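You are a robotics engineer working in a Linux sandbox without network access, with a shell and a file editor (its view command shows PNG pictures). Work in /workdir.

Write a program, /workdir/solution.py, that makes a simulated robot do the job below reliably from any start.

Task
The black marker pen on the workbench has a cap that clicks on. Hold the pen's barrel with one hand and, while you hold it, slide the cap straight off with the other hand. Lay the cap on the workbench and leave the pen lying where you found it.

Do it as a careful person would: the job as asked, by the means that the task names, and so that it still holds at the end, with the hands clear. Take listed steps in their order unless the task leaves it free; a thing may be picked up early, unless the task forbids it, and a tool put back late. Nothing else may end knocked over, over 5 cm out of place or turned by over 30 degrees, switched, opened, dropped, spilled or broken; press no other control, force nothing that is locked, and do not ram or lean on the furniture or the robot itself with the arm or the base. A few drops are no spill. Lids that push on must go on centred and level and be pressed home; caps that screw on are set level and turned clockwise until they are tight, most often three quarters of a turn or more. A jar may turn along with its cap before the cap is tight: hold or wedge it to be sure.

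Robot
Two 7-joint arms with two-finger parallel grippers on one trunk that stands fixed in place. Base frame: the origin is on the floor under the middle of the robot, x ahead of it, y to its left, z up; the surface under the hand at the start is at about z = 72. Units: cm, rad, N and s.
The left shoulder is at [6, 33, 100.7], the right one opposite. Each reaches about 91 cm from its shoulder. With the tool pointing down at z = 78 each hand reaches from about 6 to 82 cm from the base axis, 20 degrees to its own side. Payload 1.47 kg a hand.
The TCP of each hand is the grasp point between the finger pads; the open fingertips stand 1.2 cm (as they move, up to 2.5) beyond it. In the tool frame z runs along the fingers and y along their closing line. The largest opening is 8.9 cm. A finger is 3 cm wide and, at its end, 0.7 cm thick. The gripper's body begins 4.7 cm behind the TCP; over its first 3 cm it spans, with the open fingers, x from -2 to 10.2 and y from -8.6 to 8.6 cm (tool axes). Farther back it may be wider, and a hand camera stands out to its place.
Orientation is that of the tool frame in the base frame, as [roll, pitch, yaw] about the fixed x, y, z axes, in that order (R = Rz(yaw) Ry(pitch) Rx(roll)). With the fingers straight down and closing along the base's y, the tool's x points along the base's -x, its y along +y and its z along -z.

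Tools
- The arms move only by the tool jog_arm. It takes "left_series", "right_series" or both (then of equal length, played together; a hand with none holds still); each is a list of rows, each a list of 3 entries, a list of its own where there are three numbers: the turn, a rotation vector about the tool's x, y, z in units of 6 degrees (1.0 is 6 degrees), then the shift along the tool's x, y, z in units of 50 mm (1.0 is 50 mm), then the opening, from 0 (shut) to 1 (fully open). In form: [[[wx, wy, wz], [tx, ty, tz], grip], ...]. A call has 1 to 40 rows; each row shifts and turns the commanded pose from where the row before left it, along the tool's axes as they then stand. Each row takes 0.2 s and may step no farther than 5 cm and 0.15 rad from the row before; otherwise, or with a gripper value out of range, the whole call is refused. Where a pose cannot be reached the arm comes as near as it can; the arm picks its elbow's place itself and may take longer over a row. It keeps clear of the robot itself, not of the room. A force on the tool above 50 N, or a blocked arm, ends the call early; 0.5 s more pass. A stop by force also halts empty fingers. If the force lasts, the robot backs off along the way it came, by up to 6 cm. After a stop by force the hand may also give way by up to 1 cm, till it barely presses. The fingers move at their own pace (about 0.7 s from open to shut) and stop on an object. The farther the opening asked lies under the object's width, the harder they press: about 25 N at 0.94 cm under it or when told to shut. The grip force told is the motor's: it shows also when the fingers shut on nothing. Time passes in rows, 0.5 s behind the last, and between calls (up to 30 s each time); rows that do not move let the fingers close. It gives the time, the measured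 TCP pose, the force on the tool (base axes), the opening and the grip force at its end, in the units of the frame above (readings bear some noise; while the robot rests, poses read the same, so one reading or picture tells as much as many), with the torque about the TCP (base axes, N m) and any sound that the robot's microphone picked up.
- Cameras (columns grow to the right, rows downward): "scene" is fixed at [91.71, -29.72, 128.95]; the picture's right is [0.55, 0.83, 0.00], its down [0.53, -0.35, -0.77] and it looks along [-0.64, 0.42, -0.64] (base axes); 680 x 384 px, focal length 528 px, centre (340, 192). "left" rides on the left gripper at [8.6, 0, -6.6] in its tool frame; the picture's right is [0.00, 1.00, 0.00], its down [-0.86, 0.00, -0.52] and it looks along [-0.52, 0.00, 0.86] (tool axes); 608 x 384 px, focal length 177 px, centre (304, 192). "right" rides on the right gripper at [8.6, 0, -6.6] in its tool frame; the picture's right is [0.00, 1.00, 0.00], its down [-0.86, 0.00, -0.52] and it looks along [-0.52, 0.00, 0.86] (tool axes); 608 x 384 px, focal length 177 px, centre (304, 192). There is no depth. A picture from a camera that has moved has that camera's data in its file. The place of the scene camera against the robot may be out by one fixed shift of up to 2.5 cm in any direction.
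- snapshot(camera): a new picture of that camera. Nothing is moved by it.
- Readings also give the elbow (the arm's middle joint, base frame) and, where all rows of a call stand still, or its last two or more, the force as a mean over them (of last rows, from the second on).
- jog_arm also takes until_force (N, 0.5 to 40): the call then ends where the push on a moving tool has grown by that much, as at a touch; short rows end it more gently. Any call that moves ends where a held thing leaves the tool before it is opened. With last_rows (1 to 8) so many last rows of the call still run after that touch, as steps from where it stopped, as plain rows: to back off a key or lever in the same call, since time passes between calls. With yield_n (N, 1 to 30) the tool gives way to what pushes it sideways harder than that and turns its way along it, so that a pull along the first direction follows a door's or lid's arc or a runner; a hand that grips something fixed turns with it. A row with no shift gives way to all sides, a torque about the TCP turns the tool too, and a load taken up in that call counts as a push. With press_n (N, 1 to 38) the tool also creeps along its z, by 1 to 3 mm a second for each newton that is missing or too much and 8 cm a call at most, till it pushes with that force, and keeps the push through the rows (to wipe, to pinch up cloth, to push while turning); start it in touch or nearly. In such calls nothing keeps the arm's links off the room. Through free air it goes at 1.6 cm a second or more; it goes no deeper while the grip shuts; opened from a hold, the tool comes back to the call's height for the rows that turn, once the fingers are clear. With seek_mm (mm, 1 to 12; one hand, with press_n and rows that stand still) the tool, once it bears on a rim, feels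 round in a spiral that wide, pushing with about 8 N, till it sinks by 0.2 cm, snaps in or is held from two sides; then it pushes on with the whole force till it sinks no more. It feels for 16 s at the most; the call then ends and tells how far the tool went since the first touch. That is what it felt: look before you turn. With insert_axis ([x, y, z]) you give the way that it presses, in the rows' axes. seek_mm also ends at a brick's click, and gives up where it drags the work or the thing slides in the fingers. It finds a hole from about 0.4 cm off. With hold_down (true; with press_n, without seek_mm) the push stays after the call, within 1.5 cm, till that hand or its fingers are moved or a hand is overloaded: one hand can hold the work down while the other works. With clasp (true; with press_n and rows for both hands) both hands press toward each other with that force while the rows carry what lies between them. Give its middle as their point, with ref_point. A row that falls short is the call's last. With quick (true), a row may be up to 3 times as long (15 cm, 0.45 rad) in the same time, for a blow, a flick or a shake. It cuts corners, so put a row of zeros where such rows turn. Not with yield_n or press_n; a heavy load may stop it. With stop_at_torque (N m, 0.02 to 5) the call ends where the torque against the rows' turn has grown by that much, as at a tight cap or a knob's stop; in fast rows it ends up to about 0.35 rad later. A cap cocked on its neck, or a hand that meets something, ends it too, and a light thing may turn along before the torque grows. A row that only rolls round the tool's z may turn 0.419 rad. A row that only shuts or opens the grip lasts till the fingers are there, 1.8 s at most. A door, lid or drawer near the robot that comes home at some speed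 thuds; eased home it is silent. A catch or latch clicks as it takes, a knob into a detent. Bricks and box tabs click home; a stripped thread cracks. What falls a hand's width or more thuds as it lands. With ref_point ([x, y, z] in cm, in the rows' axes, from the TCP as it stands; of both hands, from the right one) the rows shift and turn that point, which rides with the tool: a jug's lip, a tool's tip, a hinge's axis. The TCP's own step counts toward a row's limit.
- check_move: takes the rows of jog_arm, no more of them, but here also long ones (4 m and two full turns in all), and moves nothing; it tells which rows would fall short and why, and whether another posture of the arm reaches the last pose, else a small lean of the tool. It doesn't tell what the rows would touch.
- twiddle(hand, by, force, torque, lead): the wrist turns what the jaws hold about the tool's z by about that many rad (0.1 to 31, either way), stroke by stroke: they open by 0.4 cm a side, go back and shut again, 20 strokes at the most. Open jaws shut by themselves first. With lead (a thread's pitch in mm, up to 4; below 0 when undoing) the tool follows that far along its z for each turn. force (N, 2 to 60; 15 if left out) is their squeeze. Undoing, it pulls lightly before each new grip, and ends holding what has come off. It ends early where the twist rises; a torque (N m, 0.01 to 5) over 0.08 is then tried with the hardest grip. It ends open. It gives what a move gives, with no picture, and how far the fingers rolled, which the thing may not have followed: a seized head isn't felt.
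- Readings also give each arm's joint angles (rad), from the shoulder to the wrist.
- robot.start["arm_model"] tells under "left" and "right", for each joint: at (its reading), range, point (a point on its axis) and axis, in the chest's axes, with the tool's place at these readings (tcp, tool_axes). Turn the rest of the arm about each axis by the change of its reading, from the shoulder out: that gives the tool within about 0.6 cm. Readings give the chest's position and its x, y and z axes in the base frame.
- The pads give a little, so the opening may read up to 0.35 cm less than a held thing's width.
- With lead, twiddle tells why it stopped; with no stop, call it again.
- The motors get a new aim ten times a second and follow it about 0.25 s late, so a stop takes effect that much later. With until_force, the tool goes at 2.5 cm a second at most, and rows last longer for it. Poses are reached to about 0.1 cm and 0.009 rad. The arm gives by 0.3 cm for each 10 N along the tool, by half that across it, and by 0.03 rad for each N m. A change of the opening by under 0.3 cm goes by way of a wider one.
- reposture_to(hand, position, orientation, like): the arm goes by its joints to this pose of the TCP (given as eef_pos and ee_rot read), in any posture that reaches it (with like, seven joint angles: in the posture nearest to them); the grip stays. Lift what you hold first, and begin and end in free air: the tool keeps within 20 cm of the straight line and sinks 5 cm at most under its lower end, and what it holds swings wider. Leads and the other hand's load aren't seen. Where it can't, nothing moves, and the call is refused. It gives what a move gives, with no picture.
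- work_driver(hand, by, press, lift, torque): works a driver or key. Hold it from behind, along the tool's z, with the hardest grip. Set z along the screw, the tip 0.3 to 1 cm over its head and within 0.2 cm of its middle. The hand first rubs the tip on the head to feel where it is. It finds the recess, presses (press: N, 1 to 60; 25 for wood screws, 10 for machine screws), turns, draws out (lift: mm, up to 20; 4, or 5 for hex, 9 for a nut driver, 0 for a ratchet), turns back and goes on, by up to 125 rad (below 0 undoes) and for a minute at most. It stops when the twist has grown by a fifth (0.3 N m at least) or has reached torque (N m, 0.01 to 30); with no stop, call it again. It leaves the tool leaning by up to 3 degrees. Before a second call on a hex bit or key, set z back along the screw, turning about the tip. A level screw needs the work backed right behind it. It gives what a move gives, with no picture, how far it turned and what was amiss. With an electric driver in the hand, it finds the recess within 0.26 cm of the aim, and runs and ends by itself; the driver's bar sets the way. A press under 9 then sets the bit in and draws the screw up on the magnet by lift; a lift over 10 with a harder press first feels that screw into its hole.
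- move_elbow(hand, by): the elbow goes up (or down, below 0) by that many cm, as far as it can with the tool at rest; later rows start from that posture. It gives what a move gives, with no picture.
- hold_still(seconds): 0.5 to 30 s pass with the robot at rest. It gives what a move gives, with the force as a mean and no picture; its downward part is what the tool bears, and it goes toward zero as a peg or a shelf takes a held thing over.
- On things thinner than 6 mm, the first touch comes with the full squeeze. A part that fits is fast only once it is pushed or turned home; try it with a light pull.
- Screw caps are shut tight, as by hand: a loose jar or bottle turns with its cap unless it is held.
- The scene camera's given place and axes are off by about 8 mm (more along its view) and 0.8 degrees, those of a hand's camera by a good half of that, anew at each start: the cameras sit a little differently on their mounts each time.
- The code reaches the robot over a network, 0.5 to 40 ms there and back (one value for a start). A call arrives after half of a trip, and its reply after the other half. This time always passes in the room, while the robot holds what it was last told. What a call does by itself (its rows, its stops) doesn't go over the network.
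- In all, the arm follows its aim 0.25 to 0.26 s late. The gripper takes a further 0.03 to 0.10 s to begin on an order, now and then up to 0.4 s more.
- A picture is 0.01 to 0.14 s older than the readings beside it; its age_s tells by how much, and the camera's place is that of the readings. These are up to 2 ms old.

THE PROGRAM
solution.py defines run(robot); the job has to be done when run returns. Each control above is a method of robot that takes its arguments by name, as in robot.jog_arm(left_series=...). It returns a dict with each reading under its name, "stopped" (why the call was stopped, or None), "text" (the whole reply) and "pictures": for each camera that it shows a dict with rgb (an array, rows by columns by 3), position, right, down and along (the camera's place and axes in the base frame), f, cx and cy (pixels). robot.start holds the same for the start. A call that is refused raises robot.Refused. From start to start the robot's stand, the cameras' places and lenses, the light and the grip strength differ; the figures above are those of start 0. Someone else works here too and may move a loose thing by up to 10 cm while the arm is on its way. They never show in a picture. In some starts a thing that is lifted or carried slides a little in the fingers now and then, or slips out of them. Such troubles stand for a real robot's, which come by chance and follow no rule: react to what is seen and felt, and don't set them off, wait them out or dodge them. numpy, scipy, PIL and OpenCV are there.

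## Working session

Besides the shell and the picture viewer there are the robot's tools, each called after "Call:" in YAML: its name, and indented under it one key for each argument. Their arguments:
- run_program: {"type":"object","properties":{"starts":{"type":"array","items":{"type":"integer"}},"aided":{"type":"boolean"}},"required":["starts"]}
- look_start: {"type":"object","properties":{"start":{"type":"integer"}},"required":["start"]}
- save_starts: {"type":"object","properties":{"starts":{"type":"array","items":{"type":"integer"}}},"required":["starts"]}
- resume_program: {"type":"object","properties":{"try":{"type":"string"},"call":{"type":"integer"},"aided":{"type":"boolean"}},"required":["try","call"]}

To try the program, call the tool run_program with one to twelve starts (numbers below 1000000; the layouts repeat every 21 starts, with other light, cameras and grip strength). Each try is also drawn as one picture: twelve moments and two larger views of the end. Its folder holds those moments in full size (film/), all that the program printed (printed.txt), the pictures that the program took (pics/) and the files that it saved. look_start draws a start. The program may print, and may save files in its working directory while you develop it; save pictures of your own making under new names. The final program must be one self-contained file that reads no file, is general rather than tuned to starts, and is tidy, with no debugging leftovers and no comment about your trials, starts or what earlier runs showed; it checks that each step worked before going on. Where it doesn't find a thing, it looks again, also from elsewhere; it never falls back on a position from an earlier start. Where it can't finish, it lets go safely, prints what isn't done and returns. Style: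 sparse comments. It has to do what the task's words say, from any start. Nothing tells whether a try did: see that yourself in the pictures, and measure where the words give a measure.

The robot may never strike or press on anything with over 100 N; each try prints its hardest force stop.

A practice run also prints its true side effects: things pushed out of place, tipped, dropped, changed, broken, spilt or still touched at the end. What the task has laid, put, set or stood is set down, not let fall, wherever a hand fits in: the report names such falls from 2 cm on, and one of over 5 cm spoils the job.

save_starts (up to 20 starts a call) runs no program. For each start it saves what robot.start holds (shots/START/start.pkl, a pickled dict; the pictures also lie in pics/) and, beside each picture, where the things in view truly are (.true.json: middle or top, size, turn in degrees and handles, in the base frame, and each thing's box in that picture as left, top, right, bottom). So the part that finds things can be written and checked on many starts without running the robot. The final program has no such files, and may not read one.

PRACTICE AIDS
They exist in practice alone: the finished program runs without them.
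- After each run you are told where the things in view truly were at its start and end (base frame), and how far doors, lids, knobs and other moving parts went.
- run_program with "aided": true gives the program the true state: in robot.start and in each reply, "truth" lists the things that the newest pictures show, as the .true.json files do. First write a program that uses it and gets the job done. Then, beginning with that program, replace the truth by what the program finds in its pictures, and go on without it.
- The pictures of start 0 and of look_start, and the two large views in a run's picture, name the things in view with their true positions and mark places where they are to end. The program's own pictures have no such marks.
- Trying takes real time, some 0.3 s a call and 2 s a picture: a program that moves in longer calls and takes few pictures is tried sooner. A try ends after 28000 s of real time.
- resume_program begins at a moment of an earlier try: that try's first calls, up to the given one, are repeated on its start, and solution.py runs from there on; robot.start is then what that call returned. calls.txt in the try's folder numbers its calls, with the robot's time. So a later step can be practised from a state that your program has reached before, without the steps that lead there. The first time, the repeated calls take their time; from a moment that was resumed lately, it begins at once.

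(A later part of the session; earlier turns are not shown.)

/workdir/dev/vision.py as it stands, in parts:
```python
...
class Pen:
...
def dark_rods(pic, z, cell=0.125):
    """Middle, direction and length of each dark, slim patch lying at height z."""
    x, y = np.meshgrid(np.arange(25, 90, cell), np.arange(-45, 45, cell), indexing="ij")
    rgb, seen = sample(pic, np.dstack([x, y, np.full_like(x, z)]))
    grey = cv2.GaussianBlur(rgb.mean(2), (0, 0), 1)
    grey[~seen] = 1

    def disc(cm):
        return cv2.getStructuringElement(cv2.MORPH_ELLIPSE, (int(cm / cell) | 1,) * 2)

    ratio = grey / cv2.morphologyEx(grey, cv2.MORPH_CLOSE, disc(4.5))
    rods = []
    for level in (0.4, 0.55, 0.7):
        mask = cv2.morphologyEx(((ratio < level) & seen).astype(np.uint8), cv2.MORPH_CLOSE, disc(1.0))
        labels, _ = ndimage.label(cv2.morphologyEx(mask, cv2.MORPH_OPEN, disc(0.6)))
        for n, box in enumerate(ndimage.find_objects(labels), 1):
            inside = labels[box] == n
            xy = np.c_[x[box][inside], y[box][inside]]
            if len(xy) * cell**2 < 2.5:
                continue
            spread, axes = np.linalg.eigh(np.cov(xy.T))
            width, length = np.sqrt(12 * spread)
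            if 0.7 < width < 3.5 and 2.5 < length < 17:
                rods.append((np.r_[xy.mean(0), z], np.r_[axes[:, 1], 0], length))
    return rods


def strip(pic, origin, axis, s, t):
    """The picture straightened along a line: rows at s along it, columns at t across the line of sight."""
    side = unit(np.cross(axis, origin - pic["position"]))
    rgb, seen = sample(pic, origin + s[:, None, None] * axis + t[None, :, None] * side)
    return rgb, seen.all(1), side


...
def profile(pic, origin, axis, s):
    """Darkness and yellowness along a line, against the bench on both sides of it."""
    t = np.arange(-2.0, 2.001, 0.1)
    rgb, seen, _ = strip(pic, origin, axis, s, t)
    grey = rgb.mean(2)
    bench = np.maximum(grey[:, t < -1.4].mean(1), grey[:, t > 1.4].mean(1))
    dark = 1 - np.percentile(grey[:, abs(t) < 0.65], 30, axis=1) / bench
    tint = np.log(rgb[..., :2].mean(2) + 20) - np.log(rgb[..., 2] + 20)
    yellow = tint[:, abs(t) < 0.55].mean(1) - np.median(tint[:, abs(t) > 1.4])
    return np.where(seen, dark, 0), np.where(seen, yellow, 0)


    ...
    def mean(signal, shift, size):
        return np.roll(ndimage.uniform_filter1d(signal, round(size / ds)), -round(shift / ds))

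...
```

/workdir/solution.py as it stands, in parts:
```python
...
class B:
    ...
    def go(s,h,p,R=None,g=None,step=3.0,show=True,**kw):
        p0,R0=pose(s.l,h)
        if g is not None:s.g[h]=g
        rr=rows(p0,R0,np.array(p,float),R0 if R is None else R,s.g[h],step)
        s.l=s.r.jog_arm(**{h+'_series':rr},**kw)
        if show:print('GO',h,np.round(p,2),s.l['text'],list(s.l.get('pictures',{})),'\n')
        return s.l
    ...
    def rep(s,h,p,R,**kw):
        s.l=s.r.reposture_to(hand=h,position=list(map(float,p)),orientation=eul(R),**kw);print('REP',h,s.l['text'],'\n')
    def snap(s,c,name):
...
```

```bash
cd /workdir; cat > dev/main.py <<'E'
"""Take the cap off a marker pen that lies on the workbench.

Both hands lean away from each other, cameras outward, so that they fit on the short pen. One holds the
barrel where it lies; the other slides the cap off along the pen's axis and lays it on free bench.
"""
from dataclasses import dataclass

import cv2
import numpy as np
from scipy import ndimage
from scipy.spatial.transform import Rotation

UP = np.array([0.0, 0.0, 1.0])
SIDE = {"left": 1.0, "right": -1.0}
BENCH_Z = 72.0

# The pen, in cm. Lengths along it count from the middle of its gold band.
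RADIUS = 0.8
BAND_WIDTH = 0.9
BARREL_END = 6.35
CAP_END = 4.05
CAP_LENGTH = 3.6
NIB_END = 3.05

# The hands.
LEAN = np.radians(19)
TIP_DEPTH = 2.5 * np.cos(LEAN) + 1.5 * np.sin(LEAN)
FULL_GAP = 8.9
STRADDLE_GAP = 3.8
GRIP_INSET = 1.3
HOVER = 7.0
PULL = 4.2
CAMERA_OUT_POSTURE = [0.2, 0.2, 0.25, 2.1, 0.0, 0.9, 1.9]


class Trouble(Exception):
    """A step did not work."""


@dataclass
class Pen:
    band: np.ndarray
    axis: np.ndarray  # toward the nib
    front: float  # how far the thick black part reaches beyond the band

    @property
    def bare(self):
        return self.front < (NIB_END + CAP_END) / 2 - 0.2

    @property
    def barrel_grip(self):
        return self.band - (BARREL_END - GRIP_INSET) * self.axis

    def distance(self, other):
        return max(flat_distance(self.band, other.band), flat_distance(self.barrel_grip, other.barrel_grip))


def unit(v):
    return v / np.linalg.norm(v)


def flat_distance(a, b):
    return np.linalg.norm((a - b)[:2])


def at_height(point, z):
    return np.array([point[0], point[1], z])


def tool_frame(outward, lean=LEAN):
    """Fingers down, with the wrist and the camera leaning toward outward."""
    x = np.cos(lean) * outward - np.sin(lean) * UP
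    z = -np.sin(lean) * outward - np.cos(lean) * UP
    return np.column_stack([x, np.cross(z, x), z])


# Seeing

def sample(pic, points):
    """The colours seen at a grid of base-frame points, and which of the points are in the picture."""
    d = points - pic["position"]
    depth = np.maximum(d @ pic["along"], 1e-3)
    u = pic["cx"] - 0.5 + pic["f"] * (d @ pic["right"]) / depth
    v = pic["cy"] - 0.5 + pic["f"] * (d @ pic["down"]) / depth
    rgb = np.asarray(pic["rgb"], np.float32) + 4
    seen = (u >= 0) & (v >= 0) & (u <= rgb.shape[1] - 1) & (v <= rgb.shape[0] - 1)
    u, v = (np.where(seen, w, 0).astype(np.float32) for w in (u, v))
    return cv2.remap(rgb, u, v, cv2.INTER_LINEAR), seen


def dark_rods(pic, z, cell=0.125):
    """Middle, direction and length of each dark, slim patch lying at height z."""
    def disc(size):
        return cv2.getStructuringElement(cv2.MORPH_ELLIPSE, (int(size / cell) | 1,) * 2)

    x, y = np.meshgrid(np.arange(25, 90, cell), np.arange(-45, 45, cell), indexing="ij")
    rgb, seen = sample(pic, np.dstack([x, y, np.full_like(x, z)]))
    grey = np.where(seen, cv2.GaussianBlur(rgb.mean(2), (0, 0), 1), 1).astype(np.float32)
    shade = grey / cv2.morphologyEx(grey, cv2.MORPH_CLOSE, disc(4.5))
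    for level in (0.4, 0.55, 0.7):
        mask = cv2.morphologyEx(((shade < level) & seen).astype(np.uint8), cv2.MORPH_CLOSE, disc(1.0))
        labels, _ = ndimage.label(cv2.morphologyEx(mask, cv2.MORPH_OPEN, disc(0.6)))
        for label, box in enumerate(ndimage.find_objects(labels), 1):
            inside = labels[box] == label
            xy = np.column_stack([x[box][inside], y[box][inside]])
            if len(xy) * cell**2 < 2.5:
                continue
            spread, axes = np.linalg.eigh(np.cov(xy.T))
            width, length = np.sqrt(12 * spread)
            if 0.7 < width < 3.5 and 2.5 < length < 17:
                yield np.append(xy.mean(0), z), np.append(axes[:, 1], 0), length


def sight_side(pic, point, axis):
    return unit(np.cross(axis, point - pic["position"]))


def strip(pic, origin, axis, s, t):
    """The picture straightened along a line: rows at s along it, columns at t across the line of sight."""
    return sample(pic, origin + s[:, None, None] * axis + t[None, :, None] * sight_side(pic, origin, axis))


def slant(pic, point, axis):
    """How far along its axis the pen's near surface seems shifted in this picture."""
    d = point - pic["position"]
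    return RADIUS * (d @ axis) / np.linalg.norm(np.cross(d, axis))


def centre_line(pic, origin, axis, stations, step=0.05):
    """Shift and turn a rough line into the middle between the pen's two outlines."""
    t = np.arange(-2.0, 2.001, step)
    r = round(RADIUS / step)
    s = (stations[:, None] + np.linspace(-0.3, 0.3, 7)).ravel()
    for _ in range(3):
        grey = np.log(strip(pic, origin, axis, s, t)[0].mean(2)).reshape(len(stations), -1, len(t)).mean(1)
        edge = ndimage.gaussian_filter1d(grey, 2.5, axis=1, order=1)
        paired = np.sqrt(np.clip(-edge[:, :-2 * r], 0, None) * np.clip(edge[:, 2 * r:], 0, None))
        offset, strength = t[r:-r][paired.argmax(1)], paired.max(1) + 1e-6
        weight = strength
        for _ in range(4):
            slope, shift = np.polyfit(stations, offset, 1, w=weight)
            weight = strength / (1 + ((offset - shift - slope * stations) / 0.15) ** 2)
        across = np.cross(UP, axis)
        across /= across @ sight_side(pic, origin, axis)
        origin, axis = origin + shift * across, unit(axis + np.clip(slope, -0.3, 0.3) * across)
    return origin, axis


def profile(pic, origin, axis, s):
    """Darkness and yellowness along a line, against the bench on both sides of it."""
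    t = np.arange(-2.0, 2.001, 0.1)
    rgb, seen = strip(pic, origin, axis, s, t)
    grey = rgb.mean(2)
    bench = (grey[:, t < -1.4].mean(1) + grey[:, t > 1.4].mean(1)) / 2
    dark = 1 - np.percentile(grey[:, abs(t) < 0.65], 30, axis=1) / bench
    tint = np.log(rgb[..., :2].mean(2) + 20) - np.log(rgb[..., 2] + 20)
    yellow = tint[:, abs(t) < 0.55].mean(1) - np.median(tint[:, abs(t) > 1.4])
    seen = seen.all(1)
    return np.where(seen, np.maximum(dark, 0), 0), np.where(seen, yellow, 0)


def band_on_line(pic, origin, axis, span, step=0.05):
    """A gold band between black near the origin: its place, how clear it is, and the black behind and ahead."""
    def window(signal, shift, size):
        return np.roll(ndimage.uniform_filter1d(signal, round(size / step)), -round(shift / step))

    s = np.arange(-span - 9, span + 9, step)
    dark, yellow = profile(pic, origin, axis, s)
    gold = yellow - 0.5 * dark
    flanks = np.minimum(window(dark, -1.3, 1.0), window(dark, 1.3, 1.0))
    contrast = window(gold, 0, BAND_WIDTH) - np.maximum(window(gold, -1.3, 1.0), window(gold, 1.3, 1.0))
    contrast[(flanks < 0.25) | (abs(s) > span) | (window(yellow, 0, BAND_WIDTH) < 0.02)] = 0
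    k = contrast.argmax()
    if contrast[k] < 0.2:
        return None
    place = s[k] - slant(pic, origin + s[k] * axis, axis)
    reach = []
    for way in (-1, 1):
        run = k + way * np.arange(round(1 / step), round(8.9 / step))
        light = run[dark[run] < 0.55 * np.median(dark[run[:round(1 / step)]])]
        end = s[light[0] if len(light) else run[-1]]
        reach.append(abs(end - place) - 0.8 * abs(slant(pic, origin + end * axis, axis)))
    return origin + place * axis, contrast[k] + flanks[k], reach[0], reach[1]


def refine_pen(pic, band, axis, stations):
    """Measure a pen whose band and direction are roughly known: the pen, a score and its barrel's length."""
    band, axis = centre_line(pic, band, axis, stations)
    found = band_on_line(pic, band, axis, 2.0)
    if found is None:
        return None
    band, score, back, front = found
    return Pen(band, axis, front), score, back


def find_pen(pic, z, expected=None):
    """The best match for the whole pen in a picture, or None."""
    stations = np.array([-5.5, -4.7, -3.9, -3.1, -2.3, -1.5, 1.3, 2.2, 3.1])
    guesses = [(expected.band, expected.axis)] if expected else []
    for middle, axis, length in dark_rods(pic, z):
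        half = max(length / 2 - 0.8, 0.8)
        middle, axis = centre_line(pic, middle, axis, np.linspace(-half, half, 9))
        found = band_on_line(pic, middle, axis, half + 3)
        if found:
            guesses += [(found[0], axis), (found[0], -axis)]
    best, best_score = None, 0.5
    for band, axis in guesses:
        found = refine_pen(pic, band, axis, stations)
        if found is None:
            continue
        pen, score, back = found
        if abs(back - BARREL_END) > 1.0 or not 1.5 < pen.front < CAP_END + CAP_LENGTH:
            continue
        score -= 0.1 * abs(back - BARREL_END)
        if expected:
            score += 0.1 * (pen.axis @ expected.axis)
        if score > best_score:
            best, best_score = pen, score
    return best


def find_cap(pic, z, pen, near):
    """The middle of a loose cap that lies apart from the pen, or None."""
    nib = pen.band + NIB_END * pen.axis
    caps = [middle for middle, _, length in dark_rods(pic, z)
            if length < CAP_LENGTH + 2.5 and flat_distance(middle, near) < 4
            and flat_distance(middle, nib) > CAP_LENGTH / 2 + 0.3]
    return min(caps, key=lambda middle: flat_distance(middle, near), default=None)


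def free_spot(pic, z, pen):
    """A patch of plain bench for the cap, straight ahead of the nib if that is free."""
    across = np.cross(UP, pen.axis)
    s, t = np.meshgrid(np.arange(-2.8, 2.81, 0.2), np.arange(-2.6, 2.61, 0.2), indexing="ij")

    def patch(middle):
        rgb, seen = sample(pic, at_height(middle, z) + s[..., None] * pen.axis + t[..., None] * across)
        return np.log(cv2.blur(rgb, (3, 3))), seen

    spots = [pen.band + ahead * pen.axis + aside * across
             for aside in (0, -4, 4, -7, 7) for ahead in (9.0, 7.5)]
    patches = [patch(spot) for spot in spots]
    bench = np.median(np.concatenate([colour[seen] for colour, seen in patches]), axis=0)
    clutter = []
    for colour, seen in patches:
        change = colour - bench
        odd = (np.ptp(change, axis=2) > 0.25) | (change.mean(2) < -0.7) | ~seen
        clutter.append(max(odd.mean(), 0.02))
    return spots[int(np.argmin(clutter))]


# Moving

class Hand:
    def __init__(self, body, name):
        self.body, self.name = body, name
        self.opening = min(self.gap / FULL_GAP, 1.0)

    @property
    def position(self):
        return np.array(self.body.readings[f"{self.name}_eef_pos"], float)

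    @property
    def frame(self):
        return Rotation.from_euler("xyz", self.body.readings[f"{self.name}_ee_rot"]).as_matrix()

    @property
    def outward(self):
        return unit(np.cross(UP, self.frame[:, 1]))

    @property
    def gap(self):
        return self.body.readings[f"{self.name}_finger_gap"]

    @property
    def holding(self):
        return 1.1 < self.gap < 2.3

    def look(self):
        return self.body.look(self.name)

    def jog(self, rows, **options):
        """Play rows; tells whether they were stopped."""
        self.body.readings = self.body.robot.jog_arm(**{f"{self.name}_series": rows}, **options)
        return bool(self.body.readings["stopped"])

    def travel(self, shift, frame=None, step=3.0, **options):
        """A straight move by a base-frame shift; tells whether it was stopped."""
        now = self.frame
        turn = np.zeros(3) if frame is None else Rotation.from_matrix(now.T @ frame).as_rotvec()
        count = int(np.clip(np.ceil(max(np.linalg.norm(shift) / step, np.linalg.norm(turn) / 0.1)), 1, 40))
        rows = []
        for _ in range(count):
            rows.append([(turn / count / np.radians(6)).tolist(), (now.T @ shift / count / 5).tolist(), self.opening])
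            now = now @ Rotation.from_rotvec(turn / count).as_matrix()
        return self.jog(rows, **options)

    def move_to(self, position, frame=None, tolerance=0.6, step=3.0):
        for _ in range(3):
            if self.travel(position - self.position, frame, step):
                raise Trouble(f"the {self.name} hand was stopped on its way")
            if np.linalg.norm(position - self.position) < tolerance:
                return
        if np.linalg.norm(position - self.position) > 0.6:
            raise Trouble(f"the {self.name} hand cannot reach its place")

    def rise_to(self, z):
        if self.position[2] < z - 0.5:
            self.travel((z - self.position[2]) * UP, step=2.0)

    def touch_down(self, depth):
        """Go down until something is felt; tells whether it was."""
        return self.travel(-depth * UP, step=0.2, until_force=3)

    def set_gaps(self, gaps):
        openings = [float(np.clip(gap / FULL_GAP, 0, 1)) for gap in gaps]
        self.opening = openings[-1]
        self.jog([[[0, 0, 0], [0, 0, 0], opening] for opening in openings])

    def shut(self):
        self.set_gaps([2.9, 2.4, 2.0, 1.6, 1.2, 0.8, 0.0])

    def release(self):
        """Open by small steps, so that a round thing is not set rolling."""
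        self.set_gaps([*np.arange(max(self.gap - 0.6, 0.35), STRADDLE_GAP - 0.35, 0.35), STRADDLE_GAP])

    def turn_camera_out(self, x):
        place = np.array([x, 20 * SIDE[self.name], BENCH_Z + 20])
        self.opening = STRADDLE_GAP / FULL_GAP
        self.rise_to(place[2])
        self.move_to(place, step=4.0)
        frame = tool_frame(np.array([0.0, SIDE[self.name], 0.0]), lean=0)
        self.body.readings = self.body.robot.reposture_to(
            hand=self.name, position=place.tolist(), like=CAMERA_OUT_POSTURE,
            orientation=Rotation.from_matrix(frame).as_euler("xyz").tolist())


class Body:
    def __init__(self, robot):
        self.robot, self.readings = robot, robot.start
        self.hands = {name: Hand(self, name) for name in SIDE}

    def look(self, camera):
        return self.robot.snapshot(camera=camera)["pictures"][camera]


# The job

class Job:
    def __init__(self, robot):
        self.body = Body(robot)
        self.bench = BENCH_Z
        self.barrel_hand, self.cap_hand = self.body.hands["right"], self.body.hands["left"]
        self.home = None
        self.cap_spot = None

    @property
    def pen_z(self):
        return self.bench + RADIUS

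    def above(self, point, clearance):
        """The TCP's place when the fingertips are this far above the bench."""
        return at_height(point, self.bench + TIP_DEPTH + clearance)

    def stand_by(self, hand, x=46.0, height=18.0):
        hand.rise_to(self.bench + 12)
        outward = np.array([0.0, SIDE[hand.name], 0.0])
        hand.move_to(np.array([x, 0.0, self.bench + height]) + 18 * outward, tool_frame(outward, lean=0))

    def search(self, expected=None):
        for x, height in ((46, 18), (54, 26), (40, 26), (50, 12)):
            for hand in self.body.hands.values():
                self.stand_by(hand, x, height)
            for camera in ("right", "left", "scene"):
                pen = find_pen(self.body.look(camera), self.pen_z, expected)
                if pen:
                    return pen
        raise Trouble("the pen was not found")

    def assign_hands(self, pen):
        """The hand on the cap's side takes the cap."""
        if pen.axis[1] * SIDE[self.cap_hand.name] < -0.1:
            self.barrel_hand, self.cap_hand = self.cap_hand, self.barrel_hand
            self.stand_by(self.cap_hand)

    def sight_pen(self, pen):
        """Bring the barrel hand over the barrel, following the pen until it is seen where expected."""
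        for _ in range(6):
            self.assign_hands(pen)
            hand = self.barrel_hand
            hand.rise_to(self.above(pen.band, HOVER)[2])
            hand.move_to(self.above(pen.barrel_grip, HOVER), tool_frame(-pen.axis))
            seen = find_pen(hand.look(), self.pen_z, pen)
            if seen and seen.distance(pen) < 1.5:
                return seen
            pen = seen or self.search(pen)
        raise Trouble("the pen was not seen steadily")

    def grip(self, hand, point, outward):
        """Straddle the pen, feel for the bench and shut just above it."""
        hand.move_to(self.above(point, 2.5), tool_frame(outward), tolerance=0.12, step=1.5)
        touched = hand.touch_down(4.5)
        surface = hand.position[2] - TIP_DEPTH
        if not touched or surface > self.bench + 0.9:
            raise Trouble(f"the {hand.name} fingers did not get down to the bench")
        hand.travel(0.15 * UP)
        hand.shut()
        if not hand.holding:
            raise Trouble(f"the {hand.name} fingers did not get hold of the pen")
        self.bench = surface

    def hold_barrel(self, pen):
        """Grip the barrel; gives the pen as the fingers have lined it up."""
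        hand = self.barrel_hand
        self.grip(hand, pen.barrel_grip, -pen.axis)
        axis = -hand.outward
        band = at_height(hand.position, self.pen_z) + ((pen.band - hand.position) @ axis) * axis
        return Pen(band, axis, pen.front)

    def hold_cap(self, pen):
        """Look at the held pen from its other end, choose a place for the cap, and grip it."""
        hand = self.cap_hand
        rough = pen.band + (max(pen.front, CAP_END) - GRIP_INSET) * pen.axis
        hand.move_to(self.above(rough + pen.axis, HOVER), tool_frame(pen.axis))
        pic = hand.look()
        found = refine_pen(pic, pen.band, pen.axis, np.array([-2.5, -1.9, -1.3, 1.3, 1.9, 2.5, 3.1]))
        if found is None or flat_distance(found[0].band, pen.band) > 1.8:
            raise Trouble("the pen is not held where it should be")
        seen = found[0]
        end = seen.front if seen.front > CAP_END + 0.7 else CAP_END
        shift = (seen.band - pen.band) @ pen.axis / 2
        self.cap_spot = free_spot(pic, self.bench, pen)
        self.grip(hand, pen.band + (shift + end - GRIP_INSET) * pen.axis, pen.axis)

    def pull_cap(self, pen):
        start = self.cap_hand.position
        self.cap_hand.travel(PULL * pen.axis, step=0.3, until_force=25)
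        if not (self.barrel_hand.holding and self.cap_hand.holding):
            raise Trouble("a hand lost its hold during the pull")
        if (self.cap_hand.position - start) @ pen.axis < PULL - 0.6:
            raise Trouble("the cap did not come off")

    def carry(self, hand, point, frame=None):
        """Take what the hand holds to a point, just clear of the bench, and lay it down there."""
        hand.travel(0.6 * UP, step=0.3)
        for _ in range(2):
            if hand.holding and flat_distance(point, hand.position) > 0.5:
                hand.travel(at_height(point - hand.position, 0), frame, step=0.8)
        if hand.holding:
            hand.touch_down(1.5)
        hand.release()

    def let_go(self):
        for hand in (self.cap_hand, self.barrel_hand):
            if hand.gap < STRADDLE_GAP - 0.5:
                if hand.holding and hand.position[2] > self.above(hand.position, 0.45)[2]:
                    hand.touch_down(3.0)
                hand.release()
        for hand in (self.cap_hand, self.barrel_hand):
            hand.rise_to(self.above(hand.position, HOVER)[2])

    def uncap(self, pen):
        pen = self.hold_barrel(pen)
        self.hold_cap(pen)
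        self.home = self.home or pen
        self.pull_cap(pen)
        self.carry(self.cap_hand, self.cap_spot + (CAP_LENGTH / 2 - GRIP_INSET) * pen.axis)

    def put_back(self, pen):
        self.stand_by(self.cap_hand)
        self.hold_barrel(pen)
        self.carry(self.barrel_hand, self.home.barrel_grip, tool_frame(-self.home.axis))

    def cap_lies_apart(self, pen):
        for camera in (self.cap_hand.name, self.barrel_hand.name, "scene"):
            pic = self.body.look(camera)
            for near in (self.cap_spot, pen.band + 6 * pen.axis):
                if find_cap(pic, self.pen_z, pen, near) is not None:
                    return True
        return False

    def do(self):
        """Gives what is still not done, or None."""
        sightings = (find_pen(self.body.robot.start["pictures"][camera], self.pen_z)
                     for camera in ("right", "left", "scene"))
        pen = next(filter(None, sightings), None)
        for hand in self.body.hands.values():
            hand.turn_camera_out(46.0)
        pen = pen or self.search()
        undone = "the cap is still on the pen"
        for _ in range(7):
            pen = self.sight_pen(pen)
            try:
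                if not (self.home and pen.bare):
                    self.uncap(pen)
                elif pen.distance(self.home) > 2.0:
                    undone = "the pen is not back where it lay"
                    self.put_back(pen)
                elif self.cap_lies_apart(pen):
                    return None
                else:
                    return "the cap is off, but it was not seen lying on the bench"
                self.let_go()
            except Trouble as trouble:
                print(f"Trying again: {trouble}.")
                self.let_go()
                self.stand_by(self.cap_hand)
        return undone

    def withdraw(self):
        self.let_go()
        for hand in self.body.hands.values():
            self.stand_by(hand)


def run(robot):
    job = Job(robot)
    try:
        undone = job.do()
    except (Trouble, robot.Refused) as trouble:
        undone = str(trouble)
    try:
        job.withdraw()
    except (Trouble, robot.Refused) as trouble:
        print(f"The hands could not be taken fully clear: {trouble}.")
    print(f"Not done: {undone}." if undone else "Done: the cap lies on the bench and the pen where it was found.")
E
cat > dev/wrap.py <<'E'


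# ---- practice wrapper ----
np.set_printoptions(precision=2, suppress=True, linewidth=200)
_truth = {}
def _note(r):
    for t in r.get("truth") or []:
        if "marker" in t["name"]: _truth[t["name"][7:]] = (t["centre"], t["yaw"])
class _Spy:
    def __init__(s, r): s._r = r; s.start = r.start; s.Refused = r.Refused; _note(r.start)
    def __getattr__(s, n):
        f = getattr(s._r, n)
        def g(**k):
            r = f(**k); _note(r)
            if n == "snapshot": print("  snap", k["camera"], "TRUTH", _truth)
            elif "left_eef_pos" in r:
                h = k.get("hand") or ("left" if "left_series" in k else "right")
                heard = [l for l in r["text"].split("\n") if "heard" in l]
                print(" ", r["clock"], n[:3], h, len(k.get(h + "_series", [])), r[h + "_eef_pos"], r[h + "_ee_rot"], "gap", r["left_finger_gap"], r["right_finger_gap"], "F", r.get(h + "_mean force") or r[h + "_wrist_force"], (r["stopped"] or "")[:90], *heard)
            return r
        return g
def _logged(name):
    f = globals()[name]
    def g(*a, **k):
        r = f(*a, **k); print(name, r); return r
    globals()[name] = g
for _n in ("find_pen", "find_cap", "free_spot"): _logged(_n)
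_hc = Job.hold_cap
def _hold_cap(s, pen):
    f = globals()["refine_pen"]; _logged("refine_pen"); print("held", pen)
    try: return _hc(s, pen)
    finally: globals()["refine_pen"] = f
Job.hold_cap = _hold_cap
_run = run
def run(robot):
    _run(_Spy(robot))
E
cat > dev/tv.py <<'E'
import sys,pickle,json,time;sys.path.insert(0,'dev')
from main import *
np.set_printoptions(precision=2,suppress=True,linewidth=200)
E={c:[] for c in ('left','right','scene')}
for i in range(40):
    s=pickle.load(open(f'shots/{i}/start.pkl','rb'))
    T={t['name']:t for t in json.load(open(f'shots/{i}/pics/000_left.true.json'))['things']}
    band=np.array(T['marker cap']['centre'])-[0,2.25,0]
    for c in E:
        p=find_pen(s['pictures'][c],72.8)
        if p is None: print(i,c,'NONE');continue
        e=np.r_[(p.band-band)[:2],np.degrees(np.arctan2(p.axis[0],p.axis[1])),p.front]
        if np.linalg.norm(e[:2])>4 or abs(e[2])>4 or abs(e[3]-4.1)>0.7: print(i,c,e)
        else:E[c].append(e)
for c in E: print(c,len(E[c]),np.mean(E[c],0),np.std(E[c],0))
E
time python dev/tv.py; cat dev/main.py dev/wrap.py > solution.py
```

```text
0 right [-0.09 -0.01 -4.5   3.71]
5 scene [-1.03 -0.06  5.51  4.45]
26 scene [-3.05  1.82 -2.43  2.07]
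30 scene [ 0.19 -1.09  6.08  4.43]
left 40 [-0.04  0.12  1.1   4.33] [0.42 0.44 0.96 0.16]
right 39 [-0.14 -0.32  0.73  4.09] [0.38 0.5  0.93 0.08]
scene 37 [-0.85  0.16  0.52  4.26] [1.1  1.22 0.74 0.14]
real	0m21.434s
user	0m20.914s
sys	0m0.780s
```

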